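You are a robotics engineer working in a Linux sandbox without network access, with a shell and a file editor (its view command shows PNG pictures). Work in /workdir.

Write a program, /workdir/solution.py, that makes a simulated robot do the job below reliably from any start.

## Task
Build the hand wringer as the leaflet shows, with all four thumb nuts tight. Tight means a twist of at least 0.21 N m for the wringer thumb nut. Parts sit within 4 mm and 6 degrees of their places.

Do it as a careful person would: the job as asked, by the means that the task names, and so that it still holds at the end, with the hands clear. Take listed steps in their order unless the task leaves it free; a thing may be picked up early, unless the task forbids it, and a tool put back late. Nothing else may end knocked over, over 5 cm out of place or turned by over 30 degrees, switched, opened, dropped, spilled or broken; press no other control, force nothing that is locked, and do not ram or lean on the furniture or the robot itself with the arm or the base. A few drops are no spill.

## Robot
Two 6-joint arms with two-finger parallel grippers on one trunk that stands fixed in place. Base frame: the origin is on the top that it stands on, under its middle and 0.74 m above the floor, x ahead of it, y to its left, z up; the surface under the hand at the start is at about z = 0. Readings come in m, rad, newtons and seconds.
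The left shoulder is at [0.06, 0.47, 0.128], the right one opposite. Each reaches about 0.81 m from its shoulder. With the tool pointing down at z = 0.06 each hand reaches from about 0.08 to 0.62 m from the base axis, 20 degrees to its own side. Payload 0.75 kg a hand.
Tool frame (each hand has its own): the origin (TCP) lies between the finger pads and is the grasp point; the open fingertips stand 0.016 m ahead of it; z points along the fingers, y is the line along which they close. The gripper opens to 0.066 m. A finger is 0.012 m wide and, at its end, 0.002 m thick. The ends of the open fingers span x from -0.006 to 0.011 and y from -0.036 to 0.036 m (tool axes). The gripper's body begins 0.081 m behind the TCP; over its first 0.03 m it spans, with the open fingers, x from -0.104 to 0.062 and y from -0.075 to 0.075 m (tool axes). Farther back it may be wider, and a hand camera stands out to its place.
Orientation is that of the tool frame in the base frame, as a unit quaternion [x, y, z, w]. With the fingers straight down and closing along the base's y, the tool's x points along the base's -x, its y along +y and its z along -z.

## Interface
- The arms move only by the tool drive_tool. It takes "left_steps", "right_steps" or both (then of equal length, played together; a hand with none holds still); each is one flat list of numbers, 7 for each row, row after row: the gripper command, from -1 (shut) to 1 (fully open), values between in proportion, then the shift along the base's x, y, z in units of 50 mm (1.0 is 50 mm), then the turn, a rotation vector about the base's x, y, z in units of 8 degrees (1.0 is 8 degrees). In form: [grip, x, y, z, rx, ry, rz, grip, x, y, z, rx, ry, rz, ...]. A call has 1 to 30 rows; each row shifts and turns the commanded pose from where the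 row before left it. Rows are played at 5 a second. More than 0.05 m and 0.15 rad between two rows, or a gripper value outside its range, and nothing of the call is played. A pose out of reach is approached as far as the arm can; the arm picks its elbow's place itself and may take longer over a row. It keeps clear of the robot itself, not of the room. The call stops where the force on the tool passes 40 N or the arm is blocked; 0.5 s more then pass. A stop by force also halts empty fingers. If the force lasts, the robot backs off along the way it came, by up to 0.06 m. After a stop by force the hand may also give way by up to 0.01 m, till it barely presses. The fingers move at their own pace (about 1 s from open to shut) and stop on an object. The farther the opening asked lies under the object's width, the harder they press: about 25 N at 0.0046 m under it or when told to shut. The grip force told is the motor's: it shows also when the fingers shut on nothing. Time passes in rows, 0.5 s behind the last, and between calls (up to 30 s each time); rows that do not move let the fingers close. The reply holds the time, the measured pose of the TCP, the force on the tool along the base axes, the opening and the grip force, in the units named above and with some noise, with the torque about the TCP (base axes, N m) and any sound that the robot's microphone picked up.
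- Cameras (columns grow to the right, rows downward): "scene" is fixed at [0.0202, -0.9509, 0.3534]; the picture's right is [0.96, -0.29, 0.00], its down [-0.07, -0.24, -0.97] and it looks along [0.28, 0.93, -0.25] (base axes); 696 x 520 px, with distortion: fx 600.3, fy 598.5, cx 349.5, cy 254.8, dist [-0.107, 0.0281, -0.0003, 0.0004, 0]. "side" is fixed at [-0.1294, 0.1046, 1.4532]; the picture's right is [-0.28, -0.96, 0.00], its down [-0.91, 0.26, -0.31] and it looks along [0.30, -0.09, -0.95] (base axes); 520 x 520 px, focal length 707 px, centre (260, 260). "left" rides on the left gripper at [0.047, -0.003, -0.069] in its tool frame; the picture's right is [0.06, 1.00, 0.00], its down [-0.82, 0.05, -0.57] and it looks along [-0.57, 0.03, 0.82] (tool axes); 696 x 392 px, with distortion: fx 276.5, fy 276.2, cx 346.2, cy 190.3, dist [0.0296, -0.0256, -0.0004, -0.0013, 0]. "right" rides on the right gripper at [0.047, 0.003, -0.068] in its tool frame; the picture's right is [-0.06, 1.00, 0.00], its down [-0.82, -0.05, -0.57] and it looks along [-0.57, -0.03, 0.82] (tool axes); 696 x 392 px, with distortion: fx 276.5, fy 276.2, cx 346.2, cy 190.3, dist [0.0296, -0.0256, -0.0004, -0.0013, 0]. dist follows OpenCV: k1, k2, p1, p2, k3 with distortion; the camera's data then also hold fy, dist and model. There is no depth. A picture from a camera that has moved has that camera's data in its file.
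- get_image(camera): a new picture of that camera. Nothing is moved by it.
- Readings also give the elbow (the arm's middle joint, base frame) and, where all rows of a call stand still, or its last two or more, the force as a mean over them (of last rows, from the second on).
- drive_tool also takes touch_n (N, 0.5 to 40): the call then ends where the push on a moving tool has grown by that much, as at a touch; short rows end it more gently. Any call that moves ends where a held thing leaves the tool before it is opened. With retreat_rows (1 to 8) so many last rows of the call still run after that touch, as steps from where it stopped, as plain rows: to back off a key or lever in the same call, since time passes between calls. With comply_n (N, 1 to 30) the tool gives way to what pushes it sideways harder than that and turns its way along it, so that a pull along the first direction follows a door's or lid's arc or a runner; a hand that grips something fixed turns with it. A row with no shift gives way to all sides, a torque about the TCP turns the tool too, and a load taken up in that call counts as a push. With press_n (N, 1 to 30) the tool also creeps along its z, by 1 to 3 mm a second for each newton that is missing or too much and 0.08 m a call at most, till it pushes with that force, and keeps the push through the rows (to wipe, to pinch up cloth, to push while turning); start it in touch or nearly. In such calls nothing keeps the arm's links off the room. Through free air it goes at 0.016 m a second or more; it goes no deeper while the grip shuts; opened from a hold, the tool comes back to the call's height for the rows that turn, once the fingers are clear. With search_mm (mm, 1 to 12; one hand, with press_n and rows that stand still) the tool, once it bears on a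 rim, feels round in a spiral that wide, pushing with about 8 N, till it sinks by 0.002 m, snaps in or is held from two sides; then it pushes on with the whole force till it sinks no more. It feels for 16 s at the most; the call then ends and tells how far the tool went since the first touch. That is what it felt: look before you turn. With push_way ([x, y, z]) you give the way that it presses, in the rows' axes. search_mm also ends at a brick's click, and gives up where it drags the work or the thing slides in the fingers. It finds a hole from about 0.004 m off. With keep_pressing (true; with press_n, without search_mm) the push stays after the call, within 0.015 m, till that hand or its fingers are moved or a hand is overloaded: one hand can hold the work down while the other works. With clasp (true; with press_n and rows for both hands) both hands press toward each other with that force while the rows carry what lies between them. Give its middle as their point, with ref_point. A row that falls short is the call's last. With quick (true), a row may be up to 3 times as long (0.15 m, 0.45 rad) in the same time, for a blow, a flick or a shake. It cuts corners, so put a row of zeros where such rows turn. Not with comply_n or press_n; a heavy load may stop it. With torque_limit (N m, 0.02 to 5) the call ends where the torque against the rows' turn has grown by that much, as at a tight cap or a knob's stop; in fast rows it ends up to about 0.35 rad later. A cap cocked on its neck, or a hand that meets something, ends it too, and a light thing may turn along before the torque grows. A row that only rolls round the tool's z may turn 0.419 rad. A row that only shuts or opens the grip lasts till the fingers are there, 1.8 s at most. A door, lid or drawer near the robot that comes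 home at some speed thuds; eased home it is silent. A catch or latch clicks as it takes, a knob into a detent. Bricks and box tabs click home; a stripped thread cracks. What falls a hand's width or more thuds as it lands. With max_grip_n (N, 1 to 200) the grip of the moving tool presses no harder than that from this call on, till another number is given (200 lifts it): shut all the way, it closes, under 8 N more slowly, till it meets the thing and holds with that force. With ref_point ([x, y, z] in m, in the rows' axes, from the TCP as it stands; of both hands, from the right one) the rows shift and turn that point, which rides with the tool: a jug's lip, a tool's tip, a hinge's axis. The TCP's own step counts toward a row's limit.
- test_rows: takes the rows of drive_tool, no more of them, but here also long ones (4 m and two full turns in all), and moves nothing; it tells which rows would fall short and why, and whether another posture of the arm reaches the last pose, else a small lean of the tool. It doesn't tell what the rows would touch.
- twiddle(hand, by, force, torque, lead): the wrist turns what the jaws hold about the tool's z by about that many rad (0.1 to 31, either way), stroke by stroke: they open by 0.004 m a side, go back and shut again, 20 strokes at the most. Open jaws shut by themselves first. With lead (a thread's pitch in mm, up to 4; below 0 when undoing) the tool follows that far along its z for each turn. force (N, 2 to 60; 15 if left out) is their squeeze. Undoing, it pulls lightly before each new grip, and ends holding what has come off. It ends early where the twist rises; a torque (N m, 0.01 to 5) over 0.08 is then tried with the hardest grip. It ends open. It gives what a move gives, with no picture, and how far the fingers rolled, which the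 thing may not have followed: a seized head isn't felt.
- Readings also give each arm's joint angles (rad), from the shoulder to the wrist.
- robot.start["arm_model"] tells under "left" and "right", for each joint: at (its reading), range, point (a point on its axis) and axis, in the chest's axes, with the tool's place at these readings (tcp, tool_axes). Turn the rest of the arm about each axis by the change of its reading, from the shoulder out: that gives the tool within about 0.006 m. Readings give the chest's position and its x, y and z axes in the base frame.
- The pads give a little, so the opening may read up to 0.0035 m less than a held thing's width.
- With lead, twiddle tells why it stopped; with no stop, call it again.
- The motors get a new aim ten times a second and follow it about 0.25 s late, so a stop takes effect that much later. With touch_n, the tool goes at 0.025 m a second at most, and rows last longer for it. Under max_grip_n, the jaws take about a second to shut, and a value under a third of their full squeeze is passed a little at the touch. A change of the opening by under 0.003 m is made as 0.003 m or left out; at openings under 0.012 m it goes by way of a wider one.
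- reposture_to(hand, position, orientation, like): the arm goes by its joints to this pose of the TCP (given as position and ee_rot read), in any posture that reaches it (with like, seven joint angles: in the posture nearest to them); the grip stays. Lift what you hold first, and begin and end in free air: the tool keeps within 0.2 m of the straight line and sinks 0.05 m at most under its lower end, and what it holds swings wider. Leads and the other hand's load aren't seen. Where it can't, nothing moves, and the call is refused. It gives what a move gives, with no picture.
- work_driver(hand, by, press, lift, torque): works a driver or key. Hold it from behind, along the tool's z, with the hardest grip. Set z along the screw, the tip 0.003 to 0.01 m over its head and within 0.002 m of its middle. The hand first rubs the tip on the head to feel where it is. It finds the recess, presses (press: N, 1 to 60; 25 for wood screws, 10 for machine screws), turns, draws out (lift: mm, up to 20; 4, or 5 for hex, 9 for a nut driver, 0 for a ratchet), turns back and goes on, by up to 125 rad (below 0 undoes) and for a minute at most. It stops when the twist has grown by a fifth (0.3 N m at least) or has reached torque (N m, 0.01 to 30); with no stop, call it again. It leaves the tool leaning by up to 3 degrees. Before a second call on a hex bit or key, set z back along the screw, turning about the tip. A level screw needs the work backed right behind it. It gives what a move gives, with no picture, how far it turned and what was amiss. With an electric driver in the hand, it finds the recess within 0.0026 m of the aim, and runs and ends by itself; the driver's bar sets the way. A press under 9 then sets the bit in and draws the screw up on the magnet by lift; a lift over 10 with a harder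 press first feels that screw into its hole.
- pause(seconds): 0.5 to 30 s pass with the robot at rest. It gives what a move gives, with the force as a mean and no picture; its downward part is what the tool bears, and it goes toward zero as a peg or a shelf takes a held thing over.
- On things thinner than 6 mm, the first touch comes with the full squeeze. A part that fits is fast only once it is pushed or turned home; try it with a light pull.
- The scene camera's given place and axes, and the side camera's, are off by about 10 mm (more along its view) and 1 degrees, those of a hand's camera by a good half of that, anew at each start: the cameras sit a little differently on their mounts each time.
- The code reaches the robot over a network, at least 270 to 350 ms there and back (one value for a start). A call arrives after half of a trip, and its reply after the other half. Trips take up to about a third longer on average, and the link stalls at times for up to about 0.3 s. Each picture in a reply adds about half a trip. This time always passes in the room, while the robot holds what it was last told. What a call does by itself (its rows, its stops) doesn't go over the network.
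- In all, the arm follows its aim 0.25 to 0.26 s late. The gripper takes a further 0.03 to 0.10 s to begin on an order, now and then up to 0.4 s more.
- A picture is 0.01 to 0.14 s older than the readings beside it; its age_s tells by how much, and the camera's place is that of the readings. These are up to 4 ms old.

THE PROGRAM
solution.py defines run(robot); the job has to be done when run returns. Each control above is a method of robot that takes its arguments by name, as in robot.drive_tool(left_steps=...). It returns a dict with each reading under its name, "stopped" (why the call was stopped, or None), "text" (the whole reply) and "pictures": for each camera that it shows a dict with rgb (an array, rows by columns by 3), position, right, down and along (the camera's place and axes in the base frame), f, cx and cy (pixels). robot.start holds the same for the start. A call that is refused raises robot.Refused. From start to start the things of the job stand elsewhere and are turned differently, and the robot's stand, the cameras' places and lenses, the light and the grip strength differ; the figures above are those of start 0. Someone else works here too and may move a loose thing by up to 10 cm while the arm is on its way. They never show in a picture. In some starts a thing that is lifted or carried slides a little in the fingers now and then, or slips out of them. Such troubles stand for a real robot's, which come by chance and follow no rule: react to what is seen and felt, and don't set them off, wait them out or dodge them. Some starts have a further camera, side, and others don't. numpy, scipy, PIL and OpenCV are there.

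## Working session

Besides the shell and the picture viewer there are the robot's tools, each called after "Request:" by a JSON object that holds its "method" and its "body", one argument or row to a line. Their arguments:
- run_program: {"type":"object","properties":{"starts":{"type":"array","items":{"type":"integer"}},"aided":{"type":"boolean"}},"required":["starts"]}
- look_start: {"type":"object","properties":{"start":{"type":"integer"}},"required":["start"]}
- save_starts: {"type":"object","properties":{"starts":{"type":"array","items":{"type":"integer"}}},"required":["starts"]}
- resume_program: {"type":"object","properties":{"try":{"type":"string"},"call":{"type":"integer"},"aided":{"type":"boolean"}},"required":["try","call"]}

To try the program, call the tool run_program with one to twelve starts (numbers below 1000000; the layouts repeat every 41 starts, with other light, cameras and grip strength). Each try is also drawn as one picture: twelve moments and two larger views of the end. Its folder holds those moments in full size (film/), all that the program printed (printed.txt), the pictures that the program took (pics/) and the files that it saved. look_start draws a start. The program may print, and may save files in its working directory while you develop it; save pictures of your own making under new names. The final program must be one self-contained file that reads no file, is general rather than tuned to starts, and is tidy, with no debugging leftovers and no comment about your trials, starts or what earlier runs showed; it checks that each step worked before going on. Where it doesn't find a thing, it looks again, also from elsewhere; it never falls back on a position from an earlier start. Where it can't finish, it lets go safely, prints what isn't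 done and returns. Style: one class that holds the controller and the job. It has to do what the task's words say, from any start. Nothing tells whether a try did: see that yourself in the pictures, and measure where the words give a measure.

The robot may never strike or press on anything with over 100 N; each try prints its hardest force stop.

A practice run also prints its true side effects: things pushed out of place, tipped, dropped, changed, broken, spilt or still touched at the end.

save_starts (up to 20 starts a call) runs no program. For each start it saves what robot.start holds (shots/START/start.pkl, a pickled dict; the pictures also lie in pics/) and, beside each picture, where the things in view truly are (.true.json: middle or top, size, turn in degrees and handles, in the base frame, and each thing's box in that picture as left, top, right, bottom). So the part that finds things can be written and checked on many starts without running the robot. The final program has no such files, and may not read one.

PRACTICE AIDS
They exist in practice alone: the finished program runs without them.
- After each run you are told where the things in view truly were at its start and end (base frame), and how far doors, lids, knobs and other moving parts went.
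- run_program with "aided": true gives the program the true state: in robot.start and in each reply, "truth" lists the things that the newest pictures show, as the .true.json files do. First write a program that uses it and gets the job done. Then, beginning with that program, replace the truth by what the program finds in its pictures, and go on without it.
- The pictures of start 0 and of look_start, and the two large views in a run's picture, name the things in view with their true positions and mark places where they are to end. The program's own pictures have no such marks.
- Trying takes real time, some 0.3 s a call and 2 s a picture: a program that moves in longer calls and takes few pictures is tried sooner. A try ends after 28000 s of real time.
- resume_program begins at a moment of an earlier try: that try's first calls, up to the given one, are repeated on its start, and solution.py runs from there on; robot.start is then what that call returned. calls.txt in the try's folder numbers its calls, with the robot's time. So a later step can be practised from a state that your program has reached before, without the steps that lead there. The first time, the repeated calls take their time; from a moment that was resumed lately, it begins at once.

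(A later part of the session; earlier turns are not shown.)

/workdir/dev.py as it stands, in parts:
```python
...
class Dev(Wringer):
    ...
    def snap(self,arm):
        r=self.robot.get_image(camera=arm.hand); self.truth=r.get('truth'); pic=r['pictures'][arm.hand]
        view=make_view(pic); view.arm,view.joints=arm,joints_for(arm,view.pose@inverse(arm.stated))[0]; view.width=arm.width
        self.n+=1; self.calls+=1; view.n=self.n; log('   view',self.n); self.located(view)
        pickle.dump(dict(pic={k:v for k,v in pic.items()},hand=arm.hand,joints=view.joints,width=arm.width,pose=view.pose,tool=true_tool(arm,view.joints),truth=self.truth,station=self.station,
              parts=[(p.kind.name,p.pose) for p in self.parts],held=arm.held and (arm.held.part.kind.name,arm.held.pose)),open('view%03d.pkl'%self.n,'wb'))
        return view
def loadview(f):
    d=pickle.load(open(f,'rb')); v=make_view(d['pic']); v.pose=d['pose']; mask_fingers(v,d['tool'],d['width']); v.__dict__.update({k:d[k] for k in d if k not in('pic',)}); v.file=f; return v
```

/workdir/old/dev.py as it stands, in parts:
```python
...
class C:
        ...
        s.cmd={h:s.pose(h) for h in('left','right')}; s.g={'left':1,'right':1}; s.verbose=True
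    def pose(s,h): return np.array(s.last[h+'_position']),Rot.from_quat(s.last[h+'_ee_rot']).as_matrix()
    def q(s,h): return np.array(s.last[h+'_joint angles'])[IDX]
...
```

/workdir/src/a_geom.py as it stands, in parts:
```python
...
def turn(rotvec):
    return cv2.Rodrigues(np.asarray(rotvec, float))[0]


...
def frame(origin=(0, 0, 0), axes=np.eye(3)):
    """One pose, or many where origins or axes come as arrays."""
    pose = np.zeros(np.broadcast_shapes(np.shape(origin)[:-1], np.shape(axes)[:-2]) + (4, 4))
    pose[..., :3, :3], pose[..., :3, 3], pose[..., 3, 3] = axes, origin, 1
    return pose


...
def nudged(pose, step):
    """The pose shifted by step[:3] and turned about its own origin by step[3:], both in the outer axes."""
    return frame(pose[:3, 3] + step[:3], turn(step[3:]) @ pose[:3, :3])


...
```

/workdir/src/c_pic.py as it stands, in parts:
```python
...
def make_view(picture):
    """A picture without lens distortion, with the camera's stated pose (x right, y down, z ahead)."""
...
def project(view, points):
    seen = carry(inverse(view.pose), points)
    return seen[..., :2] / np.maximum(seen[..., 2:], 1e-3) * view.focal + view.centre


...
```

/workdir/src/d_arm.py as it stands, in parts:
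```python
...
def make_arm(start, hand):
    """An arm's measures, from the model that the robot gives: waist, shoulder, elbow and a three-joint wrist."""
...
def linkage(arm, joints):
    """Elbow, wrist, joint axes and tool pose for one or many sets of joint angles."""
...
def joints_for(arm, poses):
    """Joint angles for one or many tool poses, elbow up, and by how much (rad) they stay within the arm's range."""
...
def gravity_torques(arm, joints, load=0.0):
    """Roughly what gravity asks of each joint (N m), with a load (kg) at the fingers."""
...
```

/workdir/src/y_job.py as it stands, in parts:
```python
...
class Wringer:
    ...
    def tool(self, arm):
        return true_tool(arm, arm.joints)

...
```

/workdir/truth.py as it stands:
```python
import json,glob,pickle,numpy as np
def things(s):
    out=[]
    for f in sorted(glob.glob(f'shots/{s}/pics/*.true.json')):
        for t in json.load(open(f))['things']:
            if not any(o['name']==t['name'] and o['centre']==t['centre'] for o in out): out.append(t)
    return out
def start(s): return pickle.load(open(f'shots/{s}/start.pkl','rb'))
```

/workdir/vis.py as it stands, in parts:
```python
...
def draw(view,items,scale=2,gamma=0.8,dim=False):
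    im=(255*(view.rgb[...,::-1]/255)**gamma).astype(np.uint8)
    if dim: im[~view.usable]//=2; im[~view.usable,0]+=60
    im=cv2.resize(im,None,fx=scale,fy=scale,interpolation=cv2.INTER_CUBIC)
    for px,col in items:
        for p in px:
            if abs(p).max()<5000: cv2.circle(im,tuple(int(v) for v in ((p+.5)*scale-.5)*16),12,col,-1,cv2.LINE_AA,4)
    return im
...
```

```bash
cd /workdir; ls runs/010_start7 runs/010_start7/film | head -120 | tr '\n' ' '; echo; for s in 2 7 13 15 18 19 24 25 29 34; do echo "== $s"; grep -v '^   ' runs/010_start$s/log.txt; done; tail -15 runs/010_start13/log.txt
```

```text
runs/010_start7: calls.txt film film.png log.txt moves.pkl pics printed.txt solution.py view001.pkl view002.pkl view003.pkl view004.pkl view005.pkl view006.pkl view007.pkl view008.pkl view009.pkl view010.pkl view011.pkl view012.pkl view013.pkl view014.pkl view015.pkl view016.pkl view017.pkl view018.pkl view019.pkl view020.pkl view021.pkl view022.pkl view023.pkl view024.pkl view025.pkl view026.pkl view027.pkl view028.pkl view029.pkl view030.pkl view031.pkl view032.pkl view033.pkl view034.pkl view035.pkl view036.pkl view037.pkl view038.pkl view039.pkl view040.pkl view041.pkl view042.pkl  runs/010_start7/film: 00_0s.png 01_11s.png 02_26s.png 03_38s.png 04_71s.png 05_82s.png 06_102s.png 07_116s.png 08_132s.png 09_150s.png 10_167s.png 11_178s.png 
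== 2
cpu 24.230126447 [0.433 0.049 0.009] -0.143472903897594 10
left [ 1.3 -0.1 -0.2 -2.8 -1.7  0.3] [ 1.3  0.2 -0.3] [ 1.1  2.9 -2.2]
right [-0.8 -0.5  0.2  1.6 -2.3 -3.6] [ 0.3 -0.1 -1.2] [-2.7  3.  -0.6]
chi [1.2 0.5 0.8 1.6 0.4 1.6 1.  1.4 1.1 0.8]
== 7
cpu 25.09854993 [ 0.421 -0.002  0.009] 0.0336440538697654 10
left [-0.6 -0.2  0.1  1.6  0.  -1.2] [ 0.   0.2 -0.8] [ 6.2  1.9 -8.7]
right [ 0.7 -0.2  0.4 -2.6  0.2  1.6] [-0.   0.3 -0.9] [ 2.  -0.3  2. ]
chi [0.7 0.6 1.  1.4 0.2 0.6 0.3 0.4 0.2 1.4]
pressure roller the left arm was stopped: stopped in row 5 (left hand): the arm was blocked (upper arm on something outside); the commanded pose is now the measured one
== 13
cpu 24.609142055 [0.423 0.    0.009] -0.3214640760352306 10
left [ 0.4 -0.2 -0.1 -0.9 -0.1 -4.3] [ 0.9  0.2 -0.3] [-3.4 -2.1  6.3]
right [-0.7 -0.4  0.1  1.7  0.1 -1. ] [-0.1 -0.2 -0.8] [-3.4  0.9  3.2]
chi [1.2 0.5 0.9 0.7 0.6 1.  0.6 1.2 0.8 0.3]
== 15
cpu 24.338193366 [ 0.419 -0.004  0.009] -0.21307383854912787 10
left [ 0.7 -0.2  0.2 -1.9  1.2  0.5] [ 0.4  0.1 -0.9] [3.1 2.1 0.9]
right [ 0.6 -0.3  0.4 -2.7  1.2  1.6] [-0.   0.1 -0.6] [ 1.9 -5.8 -6.3]
chi [0.4 0.3 0.8 0.4 3.2 0.1 0.6 0.2 1.  0.8]
== 18
cpu 24.973861934 [ 0.427 -0.004  0.009] -0.6464825101910642 10
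left [ 0.  -0.3 -0.1 -1.7 -2.8 -2.1] [ 0.6  0.5 -0.4] [ 4.1 -0.7 -5.2]
right [-0.9 -0.2 -0.   0.5  0.4  2.5] [-0.7  0.  -0.7] [ 19.3   1.9 -14.5]
chi [1.5 0.5 0.4 0.4 0.2 0.2 0.1 0.7 0.7 0.4]
== 19
cpu 25.254040894 [0.424 0.004 0.009] 0.458491704392938 10
left [-0.2 -0.3  0.3  2.7  0.9 -3.5] [ 0.4 -0.1 -0.2] [2.5 3.9 5.5]
right [ 0.3 -0.2 -0.4  0.2 -0.5 -0.6] [ 0.6 -0.  -0.1] [  2.6  -1.6 -11.9]
chi [1.1 0.1 0.2 0.6 0.5 0.1 0.6 0.9 0.5 0. ]
== 24
cpu 25.401048139 [ 0.427 -0.006  0.009] -0.4195289297185759 10
left [ 0.3  0.  -0.4 -1.4 -0.8 -2.5] [ 0.6  0.1 -0. ] [-2.6  3.   3.9]
right [ 0.1 -0.5  0.2 -1.9 -0.1 -4. ] [ 0.5  0.2 -0.5] [ 1.   2.  -4.4]
chi [2.5 0.2 0.2 0.3 0.4 0.5 0.4 0.8 0.4 0.2]
== 25
cpu 24.762928595 [ 0.425 -0.057  0.009] -0.525701722949469 10
left [-0.1 -0.5  0.2 -2.  -2.4 -3.5] [-0.3 -1.2 -0.1] [5.  2.7 1.7]
right [-0.6 -0.2  0.  -0.8  0.8 -5.8] [ 0.7  0.1 -0.5] [ 8.7  3.9 -9.1]
chi [0.9 0.2 0.4 0.9 0.2 3.  1.1 0.9 1.2 0.7]
== 29
cpu 24.664119893 [0.427 0.    0.009] -0.18831577779657646 10
left [ 0.3 -0.1 -0.5 -1.   0.1 -1.1] [ 0.2  0.1 -0.3] [ 17.8   6.  -12.3]
right [-0.9 -0.2 -0.1  2.3 -0.6 -0.8] [-0.  -0.4 -0.7] [-1.2  0.4  2.8]
chi [0.7 0.4 0.7 0.4 0.6 0.4 0.4 0.9 1.  0.2]
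pressure roller the left arm was stopped: stopped in row 5 (left hand): the arm was blocked (upper arm on something outside); the commanded pose is now the measured one
== 34
cpu 24.707218076 [0.427 0.004 0.009] 0.3403202264222859 10
left [ 0.6 -0.3  0.1 -0.8 -0.4 -3.5] [-0.   0.4 -0.4] [3.9 0.3 0.8]
right [ 0.2 -0.3  0.   0.9 -2.  -0.1] [-0.2  0.1 -0.7] [3.1 1.  1.5]
chi [1.7 0.5 0.2 0.3 0.5 0.7 0.2 0.4 0.7 0.5]
   view 11
cpu 24.609142055 [0.423 0.    0.009] -0.3214640760352306 10
left [ 0.4 -0.2 -0.1 -0.9 -0.1 -4.3] [ 0.9  0.2 -0.3] [-3.4 -2.1  6.3]
right [-0.7 -0.4  0.1  1.7  0.1 -1. ] [-0.1 -0.2 -0.8] [-3.4  0.9  3.2]
chi [1.2 0.5 0.9 0.7 0.6 1.  0.6 1.2 0.8 0.3]
   l t=73 #25 rows 11 err [1.1 1.  1.1] [ 5.  -3.8 -0.6 -4.2  0.5  6. ] [ 0.3 -1.4  2.3] w65.9 
   view 12
   l t=75 #27 rows 4 err [ 0.1  0.8 -0.2] [ 2.3 -1.   0.8 -3.5  1.1  1.1] [-1.4  3.2 -1.6] w65.9 
   view 13
   l t=78 #29 rows 5 err [ 0.3  0.8 -0.3] [ 3.   0.2 -0.3 -3.4  0.5 -2.1] [-5.3  5.1 -3.2] w65.9 
   view 14
   l t=81 #31 rows 5 err [0.8 1.1 1.6] [ 2.5 -2.2 -2.3  2.7  2.9  4.5] [ 3.6 -4.3  1.7] w65.9 
   view 15
   l t=83 #33 rows 4 err [-0.9  0.8  0. ] [-3.5 -1.8  1.8  0.2  3.5 -4.2] [ 1.2 -5.   1.4] w65.9 
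   view 16
```

```bash
cd /workdir; cat > /tmp/a.py <<'E'
from dev import *
import truth
for s in (7,13,29):
    st=truth.start(s); A=make_arm(st,'left'); A.errors=np.zeros(18)
    f=open(f'runs/010_start{s}/moves.pkl','rb'); M=[]
    while True:
        try: M.append(pickle.load(f))
        except EOFError: break
    print(s,A.shoulder,A.upper,A.fore,A.bend,A.last)
    for m in M:
        if m['hand']=='left':
            L=linkage(A,m['joints']); print(m['joints'],L.elbow,L.tool[:3,3])
E
PYTHONPATH=. python /tmp/a.py; grep -n -i "stopp" runs/010_start{7,13,29}/calls.txt | head; cat shots/7/pics/000_scene.true.json | head -c 600
```

```text
{"time_s": 0.0, "things": [{"name": "drip pan", "centre": [0.233, 0.008, 0.018], "size": [0.172, 0.085, 0.017], "yaw": 135.0, "tilt": 0, "foot_top_z": [0.009, 0.026], "box": [297, 244, 377, 284]}, {"name": "drive roller", "centre": [0.327, 0.277, 0.05], "size": [0.25, 0.062, 0.062], "yaw": -90.0, "tilt": 11, "foot_top_z": [0.014, 0.087], "box": [386, 200, 425, 244]}, {"name": "pressure roller", "centre": [0.247, 0.29, 0.05], "size": [0.224, 0.04, 0.04], "yaw": -90.0, "tilt": 11, "foot_top_z": [0.027, 0.074], "box": [362, 199, 393, 228]}, {"name": "tall bearing block", "centre": [0.413, -0.261,Traceback (most recent call last):
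  File "/tmp/a.py", line 1, in <module>
    from dev import *
  File "/workdir/dev.py", line 2, in <module>
    from vis import *
  File "/workdir/vis.py", line 2, in <module>
    for f in sorted(glob.glob('/workdir/src/[a-y]_*.py')): exec(compile(open(f).read(),f,'exec'))
                                                           ~~~~^^^^^^^^^^^^^^^^^^^^^^^^^^^^^^^^^^
  File "/workdir/src/a_geom.py", line 6, in <module>
    import cv2
ModuleNotFoundError: No module named 'cv2'
```

View /workdir/runs/010_start13/film.png

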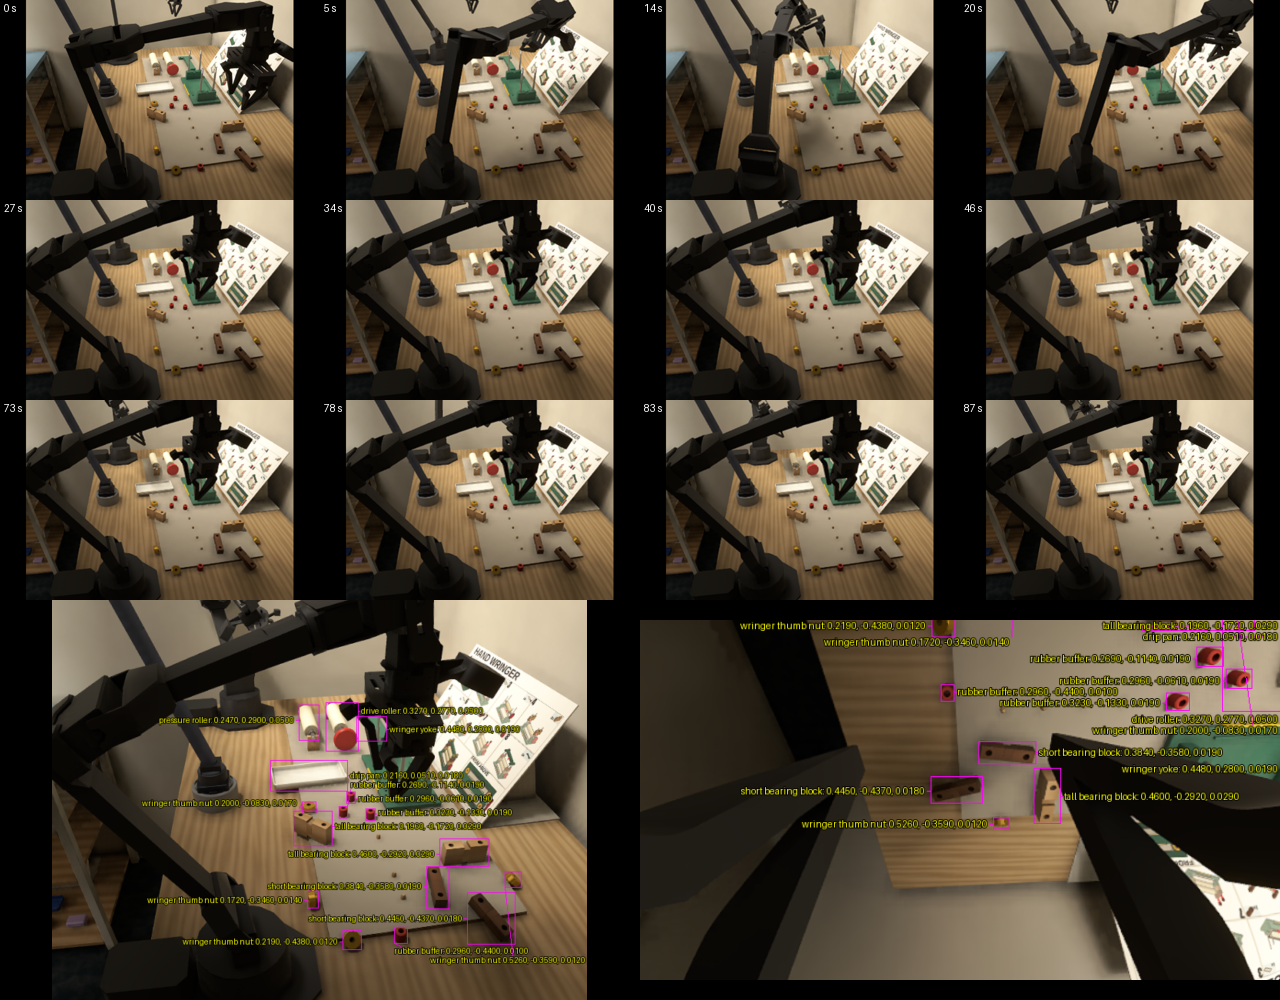

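```bash
cd /workdir; echo $PYTHONPATH; cp /tmp/a.py ./tmp_a.py; python tmp_a.py; grep -n -i "stopp" runs/010_start{7,13,29}/calls.txt | head -5 | cut -c1-300
```

```text
7 [0.06  0.47  0.128] 0.30591328836779874 0.30002036597537846 0.195903406513314 0.19974478716602342
[-0.186 -0.487  1.794 -0.001  1.838 -0.186] [-0.026  0.486  0.421] [0.258 0.433 0.299]
[-0.889  0.475  0.76   0.185  1.718  1.252] [0.18  0.322 0.368] [0.41  0.097 0.273]
[-1.182  0.35   1.083  0.519  1.627  0.446] [0.12  0.323 0.39 ] [0.329 0.074 0.258]
[-0.944 -0.37   1.723  0.232  1.315  0.616] [0.029 0.513 0.429] [0.29  0.229 0.321]
[-0.291  0.027  1.396 -0.422  1.416  1.799] [0.125 0.45  0.426] [0.441 0.271 0.297]
[-0.759  0.363  1.047 -0.028  1.476  1.342] [0.178 0.358 0.387] [0.425 0.116 0.242]
[-1.516  0.007  1.702  0.499  1.379  1.55 ] [0.063 0.408 0.428] [0.174 0.103 0.21 ]
[-1.222  0.273  1.339  0.493  1.507  1.896] [0.107 0.34  0.401] [0.301 0.085 0.213]
[-0.778  0.16   1.499  0.451  1.252  2.267] [0.136 0.395 0.415] [0.441 0.211 0.213]
[-1.022 -0.228  1.954  0.491  1.302  2.024] [0.055 0.478 0.434] [0.301 0.251 0.211]
[-1.479 -0.293  2.028  0.487  1.525  1.617] [0.057 0.499 0.432] [0.176 0.233 0.208]
[-1.317 -0.909  2.393  0.499  1.666  1.879] [0.01  0.664 0.359] [0.176 0.402 0.21 ]
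[-0.51  -0.646  2.283  0.374  1.161  2.543] [-0.056  0.535  0.403] [0.297 0.414 0.208]
[-0.344 -0.168  1.899  0.327  1.006  2.678] [0.068 0.467 0.434] [0.441 0.391 0.211]
[-1.448 -0.06   2.067  0.756  0.584  2.206] [0.065 0.429 0.431] [0.188 0.052 0.161]
[-0.615 -0.802  2.533  0.138  0.629  2.438] [-0.082  0.57   0.38 ] [0.284 0.332 0.191]
[-0.483  0.028  1.839  0.416  0.903  1.426] [0.12  0.438 0.426] [0.472 0.326 0.165]
[-0.206 -0.473  1.77   0.004  1.847 -0.209] [-0.022  0.487  0.422] [0.261 0.429 0.304]
13 [0.06  0.47  0.128] 0.30588334377667575 0.30002548225109144 0.1958827240274429 0.19973449877274582
[-0.194 -0.477  1.79  -0.003  1.832 -0.199] [-0.023  0.487  0.422] [0.261 0.43  0.299]
[-0.889  0.495  0.75   0.1    1.654  1.231] [0.183 0.319 0.364] [0.408 0.074 0.267]
[-1.23   0.514  0.822  0.535  1.746  0.459] [0.127 0.282 0.36 ] [0.321 0.036 0.257]
[-1.042 -0.276  1.624  0.269  1.341  0.528] [0.048 0.491 0.433] [0.283 0.191 0.326]
[-0.406  0.059  1.349 -0.386  1.382  1.689] [0.131 0.44  0.424] [0.435 0.229 0.299]
[-0.829  0.464  0.883 -0.013  1.534  1.269] [0.187 0.332 0.37 ] [0.417 0.077 0.243]
[-1.526 -0.033  1.688  0.536  1.424  1.636] [0.062 0.421 0.43 ] [0.177 0.112 0.233]
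[-1.183 -0.006  1.661  0.493  1.261  1.943] [0.082 0.417 0.428] [0.296 0.131 0.231]
[-0.782  0.135  1.482  0.485  1.286  2.356] [0.131 0.4   0.417] [0.44  0.218 0.231]
[-1.032 -0.259  1.926  0.536  1.36   2.11 ] [0.05  0.487 0.433] [0.302 0.26  0.233]
[-1.488 -0.324  1.989  0.53   1.59   1.714] [0.057 0.509 0.431] [0.18  0.24  0.232]
29 [0.06  0.47  0.128] 0.3058661308481212 0.30005462835957053 0.19582248267900432 0.19974028136557728
[-0.196 -0.481  1.79  -0.002  1.83  -0.196] [-0.024  0.487  0.421] [0.26  0.43  0.299]
[-0.887  0.489  0.74   0.111  1.674  1.234] [0.182 0.32  0.365] [0.408 0.079 0.273]
[-1.233  0.506  0.811  0.537  1.758  0.466] [0.125 0.284 0.362] [0.319 0.037 0.265]
[-1.054 -0.277  1.596  0.278  1.38   0.519] [0.048 0.492 0.433] [0.279 0.193 0.334]
[-0.313  0.108  1.315 -0.511  1.581  1.209] [0.147 0.442 0.42 ] [0.422 0.251 0.291]
[-0.826  0.467  0.849 -0.012  1.566  1.272] [0.188 0.332 0.369] [0.417 0.079 0.252]
[-1.49   0.023  1.697  0.545  1.359  1.589] [0.065 0.404 0.426] [0.192 0.1   0.21 ]
[-1.152  0.065  1.642  0.496  1.204  1.892] [0.092 0.398 0.423] [0.314 0.118 0.21 ]
[-0.635  0.025  1.686  0.318  0.996  2.421] [0.114 0.43  0.426] [0.453 0.246 0.212]
[-0.856 -0.414  2.134  0.416  1.058  2.177] [0.017 0.52  0.427] [0.312 0.287 0.21 ]
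[-1.335 -0.639  2.28   0.434  1.177  2.262] [0.029 0.598 0.404] [0.19  0.262 0.211]
[-0.6   -1.148  2.46   0.258  1.368  2.572] [-0.146  0.611  0.305] [0.194 0.439 0.209]
[-0.513 -0.578  2.263  0.43   1.119  2.534] [-0.039  0.526  0.412] [0.316 0.412 0.205]
[-0.36  -0.112  1.86   0.376  1.004  2.676] [0.084 0.461 0.433] [0.455 0.387 0.207]
[-1.386  0.008  2.001  0.746  0.534  2.313] [0.071 0.409 0.427] [0.212 0.033 0.16 ]
[-0.632 -0.781  2.533  0.183  0.616  2.444] [-0.076  0.57   0.383] [0.287 0.33  0.188]
[-0.519  0.071  1.809  0.552  1.119  0.851] [0.13  0.43  0.423] [0.457 0.352 0.159]
[-1.221  0.298  1.658  0.149  1.428 -0.179] [0.11  0.334 0.397] [0.216 0.127 0.092]
[-0.198 -0.48   1.783 -0.005  1.833 -0.203] [-0.024  0.487  0.422] [0.261 0.429 0.301]
```

```bash
cd /workdir; cat > tmp_a.py <<'E'
from dev import *
import truth
ims=[]
for s in range(40):
    st=truth.start(s); P=st['pictures']
    print(s,np.round(P['scene']['position'],2),'side' in P and np.round(P['side']['position'],2),end=' | ')
    if 'side' in P and len(ims)<20:
        v=make_view(P['side']); it=[]
        for y,c in ((.6,(0,255,0)),(.7,(0,0,255))):
            for sg in(-1,1): it.append((project(v,np.array([(x,sg*y,0) for x in np.arange(-.2,.8,.05)])),c))
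        im=draw(v,it,1); cv2.putText(im,str(s),(5,30),0,1,(0,255,255),2); ims.append(cv2.resize(im,(360,360)))
cv2.imwrite('/tmp/o.png',np.vstack([np.hstack(ims[k:k+5]) for k in range(0,len(ims)//5*5,5)]))
E
python tmp_a.py
```

```text
0 [ 0.02 -0.95  0.35] [-0.13  0.1   1.45] | 1 [-0.02 -0.94  0.5 ] [-0.17  0.55  0.94] | 2 [ 0.55 -0.82  0.59] [-0.15  0.58  0.93] | 3 [ 0.24 -1.02  0.34] [-0.19 -0.76  1.27] | 4 [ 0.04 -0.96  0.55] [-0.04  0.54  0.95] | 5 [ 0.49 -0.92  0.5 ] [ 0.02 -0.14  1.16] | 6 [ 0.07 -0.98  0.37] [ 0.32 -1.06  1.05] | 7 [ 0.53 -0.93  0.36] [-0.07  0.44  0.95] | 8 [ 0.25 -0.95  0.37] [-0.27 -0.72  1.17] | 9 [ 0.   -0.9   0.47] [ 0.09 -0.91  1.16] | 10 [-0.06 -0.87  0.48] [-0.13  0.5   0.94] | 11 [ 0.6  -0.83  0.45] [-0.2  -0.64  1.21] | 12 [-0.01 -0.92  0.55] [-0.09  0.5   1.01] | 13 [ 0.12 -0.88  0.58] [-0.11  0.29  1.43] | 14 [-0.06 -0.86  0.47] [-0.27  0.5   0.84] | 15 [ 0.58 -0.96  0.41] [-0.1   0.49  1.03] | 16 [ 0.01 -0.88  0.46] [-0.06  0.56  0.93] | 17 [ 0.58 -0.87  0.47] [-0.26  0.48  0.9 ] | 18 [ 0.09 -0.97  0.34] [ 0.59 -0.64  0.86] | 19 [ 0.59 -0.84  0.4 ] [-0.02  0.54  0.92] | 20 [ 0.53 -0.91  0.49] [-0.15  0.59  0.93] | 21 [ 0.14 -0.86  0.53] [0.07 0.03 1.13] | 22 [ 0.06 -0.98  0.38] [-0.25  0.51  0.89] | 23 [ 0.52 -0.82  0.57] [-0.34  0.58  1.22] | 24 [-0.03 -0.94  0.43] [-0.03 -0.62  0.94] | 25 [ 0.55 -0.96  0.41] [-0.08  0.52  0.93] | 26 [ 0.42 -0.87  0.56] [-0.22  0.49  0.87] | 27 [ 0.22 -1.    0.37] [0.02 0.09 1.2 ] | 28 [ 0.29 -0.95  0.35] [0.04 0.26 1.13] | 29 [ 0.26 -0.94  0.49] [-0.09 -0.46  0.97] | 30 [-0.02 -0.83  0.39] [-0.    0.6   0.86] | 31 [ 0.52 -0.93  0.41] [-0.13  0.58  0.89] | 32 [ 0.14 -0.99  0.43] [-0.17  0.43  1.02] | 33 [-0.09 -0.87  0.51] [ 0.61 -0.68  0.85] | 34 [ 0.06 -1.01  0.36] [-0.14 -0.93  1.16] | 35 [ 0.3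  -0.93  0.41] [-0.36 -0.56  0.71] | 36 [ 0.11 -0.88  0.34] [-0.15 -0.47  0.86] | 37 [ 0.61 -0.79  0.55] [-0.07 -0.45  0.98] | 38 [ 0.25 -0.9   0.41] [-0.12 -0.49  0.91] | 39 [-0.01 -0.88  0.53] [ 0.21 -0.84  1.22] | 
```

View /tmp/o.png

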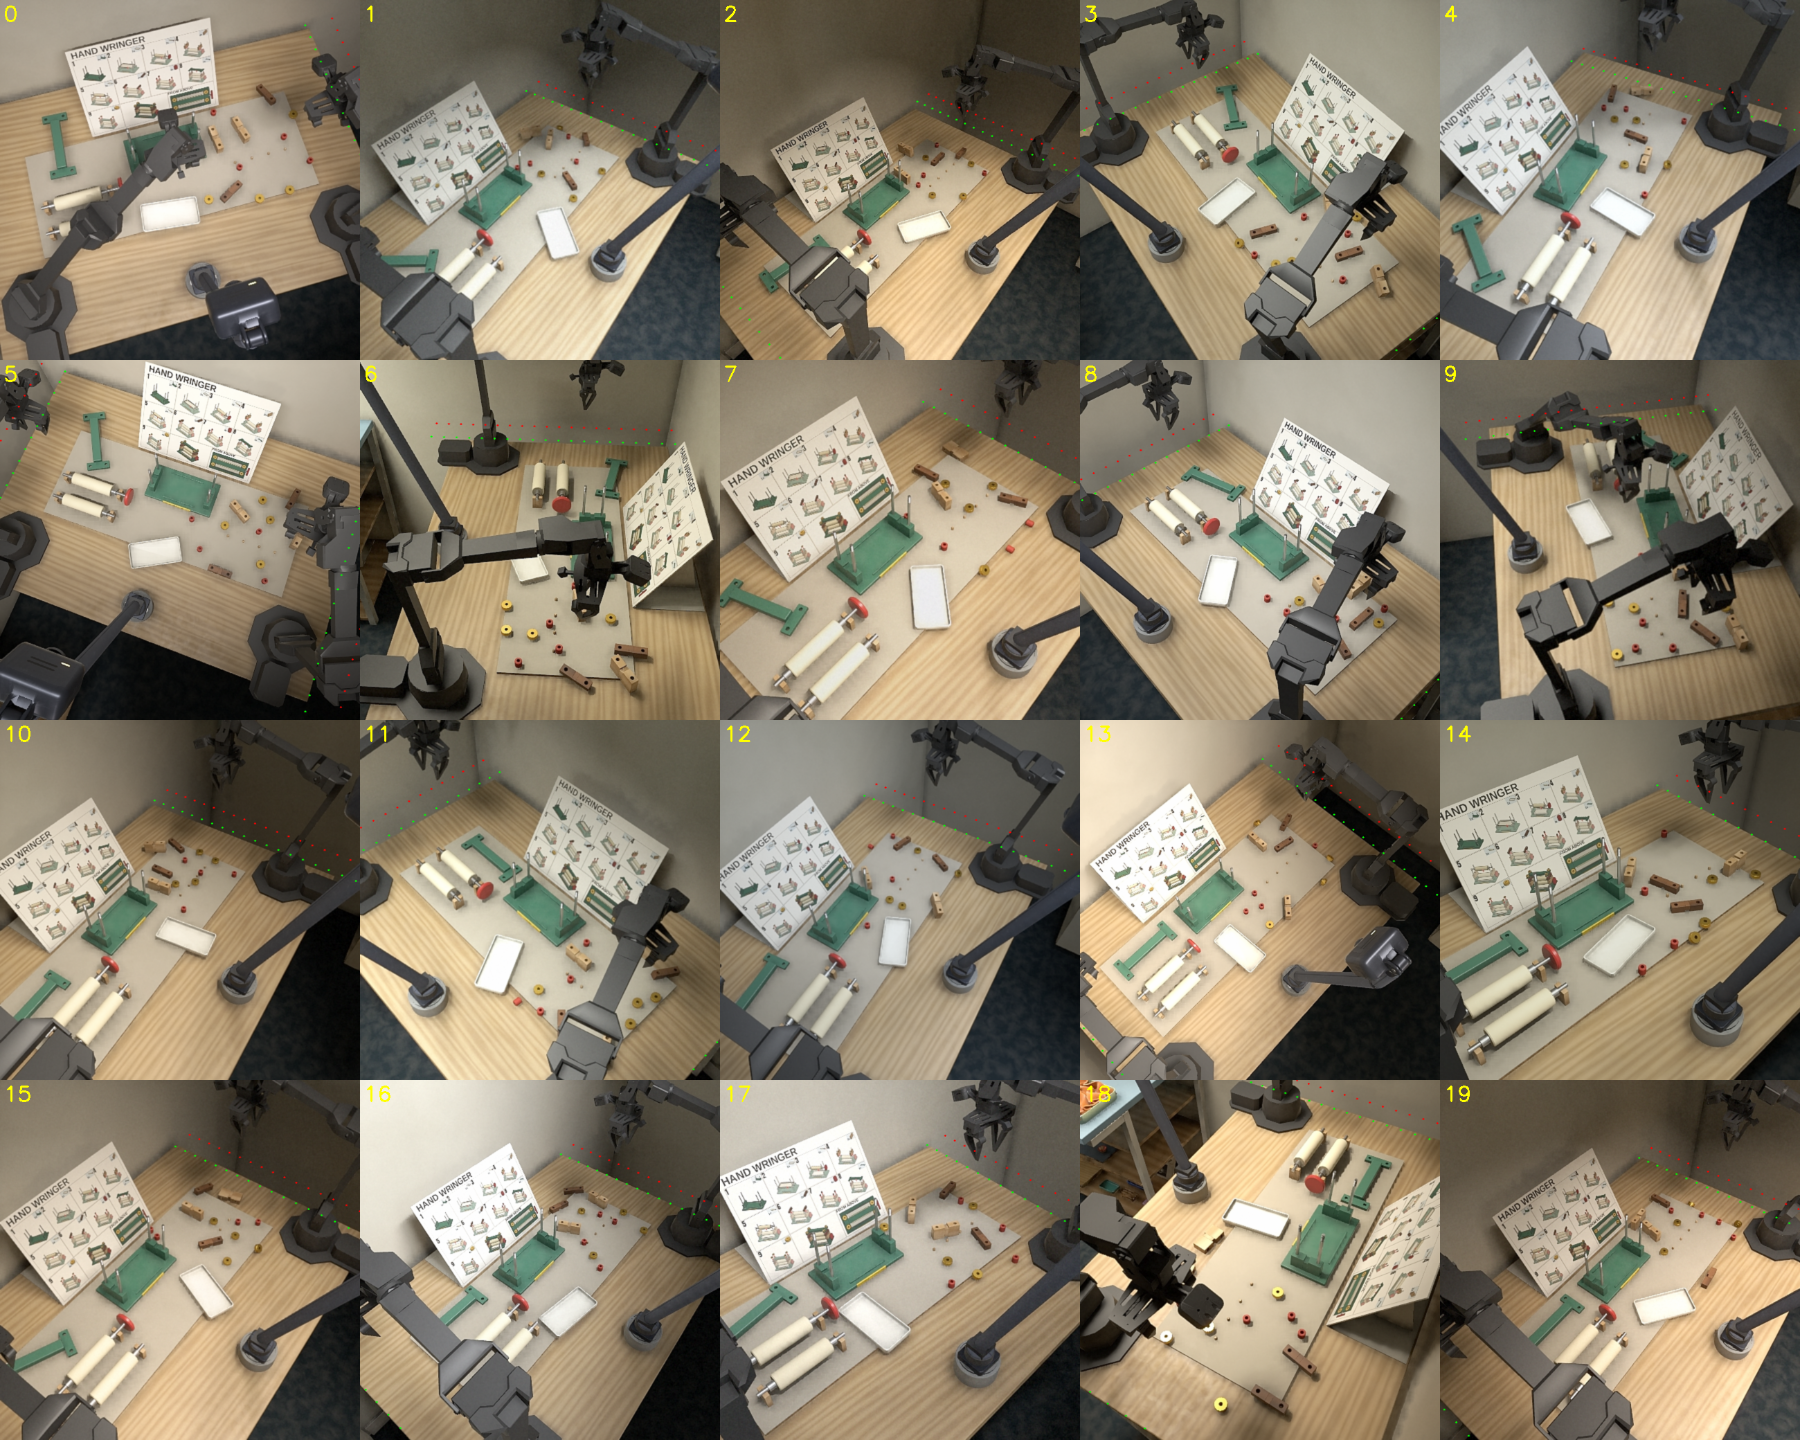

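```bash
cd /workdir; cat > tmp_a.py <<'E'
from dev import *
import truth
def loadall(f):
    f=open(f,'rb'); M=[]
    while True:
        try: M.append(pickle.load(f))
        except EOFError: return M
D=[]
for s in (2,15,18,19,24,25,34):
    st=truth.start(s); M=loadall(f'runs/010_start{s}/moves.pkl')
    for h in('left','right'):
        A=make_arm(st,h); m=[x for x in M if x['hand']==h]
        q=np.array([x['joints'] for x in m]); dr=np.array([x['drag'] for x in m]); raw=np.array([x['raw'] for x in m]); tq=gravity_torques(A,q)
        def res(p):
            c=joints_for(A,np.array([nudged(r,np.r_[p[:3]*1e-3,0,0,0])@frame(axes=turn(p[3:6]*1e-3)) for r in raw]))[0]
            e=(c-q)*1e3-(dr*(p[6:12]+p[12:18]*abs(tq))-p[18:24]*tq)
            return np.r_[e.ravel(),(p[12:18]-LOAD_FRICTION*1e3)/np.array([.01,1,1,1,1,.01]),(p[18:24]-SAG*1e3)/np.array([.01,2,2,5,5,.01])]
        r=least_squares(res,np.r_[np.zeros(6),FRICTION*1e3,LOAD_FRICTION*1e3,SAG*1e3],loss='soft_l1'); p=r.x; e=r.fun[:-12].reshape(-1,6)
        print(s,h[0],len(m),'off',p[:6].round(0),'F',p[6:12].round(1),'LF',p[13:17].round(1),'S',p[19:23].round(1),'rms',e.std(0).round(1))
        D.append((s,h,q,dr,tq,e))
print(abs(np.concatenate([d[4] for d in D])).mean(0))
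for k in (0,1):
  print(np.c_[D[k][3],D[k][5]].round(1))
E
python tmp_a.py
```

```text
2 l 19 off [ -1.  -0.   5.   0. -19.   0.] F [6.2 4.1 6.9 1.7 1.2 5.5] LF [ 1.3  0.4 -0.  -0.3] S [ 3.   2.9  7.7 13.4] rms [4.1 1.7 2.6 2.8 2.1 3.6]
2 r 27 off [ -0.  -1.   5.  -6. -15.  -1.] F [2.4 2.6 9.4 1.8 1.6 3.6] LF [ 1.5 -0.6 -0.8  0.4] S [ 3.2  2.9 12.9  5.5] rms [2.2 2.3 2.7 3.1 2.8 4.6]
15 l 19 off [  1.  -0.   7.  -0. -19.  -3.] F [ 0.7  4.5 13.2  0.8  0.8  4.8] LF [ 0.8 -1.2  0.1 -0.3] S [ 2.7  2.8 16.6 19.6] rms [5.  5.2 8.3 2.4 5.8 6. ]
15 r 27 off [ -2.  -1.   4.  -0. -18.  -1.] F [5.  1.7 5.5 2.8 0.9 4.7] LF [ 1.6  0.7  0.8 -0.7] S [3.6 2.4 4.2 7.5] rms [4.5 5.5 6.2 4.4 6.  4.9]
18 l 19 off [  1.  -0.   6.   1. -20.  -2.] F [ 4.8  4.1 12.5  2.2  2.1  6.6] LF [ 1.5  0.3  0.7 -0.1] S [ 2.5  4.2 11.3 11.9] rms [3.4 3.5 5.7 2.2 4.5 3.9]
18 r 27 off [  0.   0.   4.  -3. -12.   0.] F [3.6 3.7 7.6 2.5 2.8 3.9] LF [ 1.3  0.2  1.  -0. ] S [ 3.   3.2 12.1  7.3] rms [3.3 2.7 5.7 2.3 3.8 4.6]
19 l 19 off [ -0.  -1.   6.  -1. -19.   1.] F [ 3.1 -1.3  4.7  1.6 -0.5  4. ] LF [ 2.3  0.   0.4 -0.2] S [ 2.6  3.5  9.9 24.9] rms [3.5 5.1 9.4 2.4 6.1 5.7]
19 r 27 off [ -0.  -0.   4.  -4. -13.  -2.] F [2.4 5.7 3.6 1.2 3.7 5.3] LF [ 0.9  0.9  0.4 -0.1] S [ 3.4  2.6 17.6  5.6] rms [3.7 4.4 7.3 2.1 4.2 4.2]
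24 l 19 off [  1.  -1.   6.  -3. -20.  -2.] F [ 6.4  1.5  7.1  3.4 -0.4  5.5] LF [1.9 0.1 0.  0.2] S [ 2.9  3.   9.5 22.5] rms [3.8 4.3 7.2 1.8 5.8 3.8]
24 r 27 off [ -2.   0.   5.  -4. -16.  -3.] F [ 1.3  5.  30.   1.8  1.7  4. ] LF [ 1.2 -8.1 -0.8  0. ] S [ 2.9  3.4 10.3  1.9] rms [4.1 4.7 6.8 2.3 4.9 5.5]
25 l 20 off [ -0.   0.   5.  -1. -18.  -1.] F [ 5.2  6.1  2.5  4.3 -0.6  8.5] LF [ 0.6  1.8  0.  -0.3] S [ 3.7  1.2 13.4 20.8] rms [4.1 3.1 7.5 2.7 5.4 5.2]
25 r 26 off [ -0.  -1.   3. -10. -11.  -4.] F [ 4.4 10.2 23.1  2.4  1.7  4.2] LF [ 0.  -5.4  0.3 -0.3] S [ 3.3  1.5 13.7  8.9] rms [5.  5.1 6.7 2.4 6.4 9.7]
34 l 19 off [  0.   1.   7.  -0. -18.   2.] F [ 3.6 -0.7  5.7  2.   2.5  4.3] LF [2.5 0.8 0.1 0. ] S [ 3.4  3.6 12.7 -8.6] rms [5.1 3.7 7.6 2.4 4.1 4.8]
34 r 27 off [  1.   0.   4.  -8. -15.   1.] F [ 4.7  3.5 12.   1.8  3.8  4.2] LF [ 1.4 -0.9  1.3 -0. ] S [ 2.9  3.2 11.2 -2. ] rms [3.8 3.3 3.8 2.3 3.4 4.1]
[0.    3.972 3.143 0.223 0.128 0.   ]
[[ -1.   -1.    1.    1.    1.   -1.   -5.4  -2.6  -2.1   1.1   1.4  -7.1]
 [ -1.    1.   -1.    1.   -1.    1.    3.1   3.9  -8.9  -3.8   5.    1. ]
 [ -1.   -1.    1.    1.   -1.   -1.    2.8  -0.3  -1.4   0.3   0.9  -0.2]
 [  1.   -1.    1.   -1.   -1.    1.    2.8  -1.5   0.2  -6.6  -0.5   1.8]
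 [  1.    1.   -1.   -1.    1.    1.   -3.4  -0.4  -0.2  -4.1  -2.2   0.3]
 [ -1.    1.   -1.    1.    1.   -1.    3.9  -2.3   2.3  -3.2  -1.4   3. ]
 [ -1.   -1.    1.    1.   -1.    1.   -1.7   2.9   0.3   3.1   1.6  -1.9]
 [  1.    1.   -1.   -1.   -1.    1.   -5.2   2.2  -1.5   3.8  -0.3  -2.9]
 [  1.    1.   -1.   -1.   -1.    1.   -0.9  -0.2   0.5  -4.4  -1.6   3.8]
 [ -1.   -1.    1.    1.    1.   -1.   -0.   -1.7   3.4  -0.9  -0.1   0.4]
 [ -1.   -1.    1.    1.    1.   -1.   -0.9  -0.4   0.2  -1.4   1.7  -0.1]
 [  1.    1.   -1.   -1.    1.   -1.    0.6  -0.7   1.   -0.   -3.7   2.8]
 [  1.    1.   -1.    1.   -1.    1.   -0.    0.   -1.2  -0.   -0.4   3.5]
 [  1.    1.   -1.    1.    1.    1.    1.5   0.7  -1.   -2.9  -1.8  -1.3]
 [ -1.    1.   -1.   -1.   -1.   -1.    3.9  -1.5   0.6  -2.2  -1.2   2.3]
 [  1.   -1.    1.    1.   -1.    1.    1.3   1.4   2.6  -0.5  -2.5  -0.1]
 [ -1.   -1.    1.    1.    1.   -1.   -9.1   0.3  -3.4   2.7   4.2  -5.9]
 [  1.    1.   -1.   -1.   -1.    1.  -10.3   0.1   0.3   3.2   1.4 -10. ]
 [  1.   -1.   -1.   -1.    1.   -1.    1.5   2.    0.5   0.    0.8  -1.4]]
[[-1.   1.  -1.   1.  -1.   1.  -2.9  1.4  0.1  3.7  1.5 -3.6]
 [ 1.   1.  -1.  -1.  -1.   1.  -1.6 -1.6  4.5  2.  -4.9 -8. ]
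 [ 1.  -1.   1.  -1.  -1.   1.   1.1 -0.4  1.7 -5.5 -0.1  1.3]
 [-1.  -1.   1.   1.   1.  -1.  -0.   0.6 -1.5  0.7  1.1  0.8]
 [-1.   1.  -1.  -1.   1.  -1.  -2.1  0.7 -2.1 -1.5 -0.5 -5.7]
 [ 1.   1.  -1.  -1.  -1.   1.  -3.2  0.3  0.8 -3.5  0.2  1.2]
 [-1.  -1.   1.  -1.   1.   1.   4.5 -0.9 -1.6 -1.6 -0.1  2.5]
 [-1.   1.  -1.   1.  -1.   1.   1.2  0.5 -1.4 -0.5 -1.4  0.7]
 [-1.  -1.   1.   0.4  1.  -1.  -2.   0.3 -3.6 -2.2 -0.2 -3.2]
 [-1.  -1.   1.  -1.   1.  -1.   1.4 -4.1  0.6 -3.4 -0.6  7.8]
 [ 1.   1.  -1.  -1.  -1.   1.   1.6 -1.7  1.   1.9 -2.5 -1.1]
 [-1.   1.  -1.   1.   1.  -1.  -1.7 -5.   2.   3.9 -4.6 -0.1]
 [-1.   1.  -1.   1.   1.  -1.   2.   2.8 -7.3 -3.6  3.4  6.8]
 [ 1.  -1.   1.  -1.  -1.   1.   1.4  2.7 -2.8 -0.5  1.1  2.3]
 [ 1.  -1.   1.  -1.  -1.   1.   0.7 -1.9  6.9  2.5 -8.  -6.3]
 [-1.   1.   1.   1.  -1.  -1.   2.7 -2.7  2.4  3.8 -3.7 -4.3]
 [-1.  -1.   1.  -1.   1.  -1.  -1.3 -2.1  0.2 -1.8 -0.9  4.7]
 [ 1.   1.  -1.   1.  -1.   1.  -1.  -1.3 -2.3 -3.7  2.4  4.6]
 [-1.  -1.   1.   1.  -1.  -1.   0.  -7.1  1.9 -9.6  1.1 11.1]
 [ 1.   1.  -1.  -1.  -1.  -1.  -2.   1.8 -1.5  1.3  5.  -4.8]
 [-1.   1.   1.  -1.  -1.  -1.   0.2  1.8 -2.   1.5 -2.1 -1.3]
 [ 1.   1.  -1.   1.  -1.  -1.   1.4 -0.3  1.7 -0.8 -1.7  2.7]
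 [-1.  -1.   1.  -1.   1.  -1.  -3.8  0.9 -0.3 -3.3  2.5 -9.1]
 [ 1.   1.  -1.  -1.  -1.   1.   0.2 -0.4 -0.9 -1.4  2.  -0.7]
 [-1.  -1.   1.  -1.  -1.  -1.   3.5  1.7  0.2  0.6 -1.9 -0.5]
 [ 1.   1.  -1.   1.   1.   1.   0.8 -0.7  1.9 -3.5 -3.4 -0.9]
 [-1.  -1.   1.   1.  -1.  -1.   4.5  0.8  0.2 -3.7  2.7  1. ]]
```

```bash
cd /workdir; cat tile.py | head -30; cat > tmp_a.py <<'E'
from dev import *
ims=[]
for s,ns in ((18,(23,24,25,26,27,28,29,30)),(7,(23,24,26,28))):
    for n in ns:
        v=loadview(f'runs/010_start{s}/view{n:03d}.pkl'); im=draw(v,[],1,1); cv2.putText(im,f'{s} {n} {v.hand}',(5,20),0,.6,(0,255,255),1); ims.append(im[:,40:-40])
cv2.imwrite('/tmp/o.png',np.vstack([np.hstack(ims[k:k+3]) for k in range(0,12,3)]))
E
python tmp_a.py
```

```text
import sys,cv2,numpy as np
def tile(ims,cols,scale=1.0):
    ims=[cv2.resize(i,None,fx=scale,fy=scale,interpolation=cv2.INTER_AREA if scale<1 else cv2.INTER_CUBIC) for i in ims]
    h=max(i.shape[0] for i in ims);w=max(i.shape[1] for i in ims)
    rows=(len(ims)+cols-1)//cols
    o=np.zeros((rows*h,cols*w,3),np.uint8)
    for k,i in enumerate(ims):
        o[k//cols*h:k//cols*h+i.shape[0],k%cols*w:k%cols*w+i.shape[1]]=i
    return o
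if __name__=='__main__':
    out,cols,scale=sys.argv[1],int(sys.argv[2]),float(sys.argv[3])
    ims=[]
    for f in sys.argv[4:]:
        i=cv2.imread(f); cv2.putText(i,'/'.join(f.split('/')[-3:]).replace('pics/','').replace('.png',''),(4,14),0,0.5,(0,255,255),1); ims.append(i)
    cv2.imwrite(out,tile(ims,cols,scale))
```

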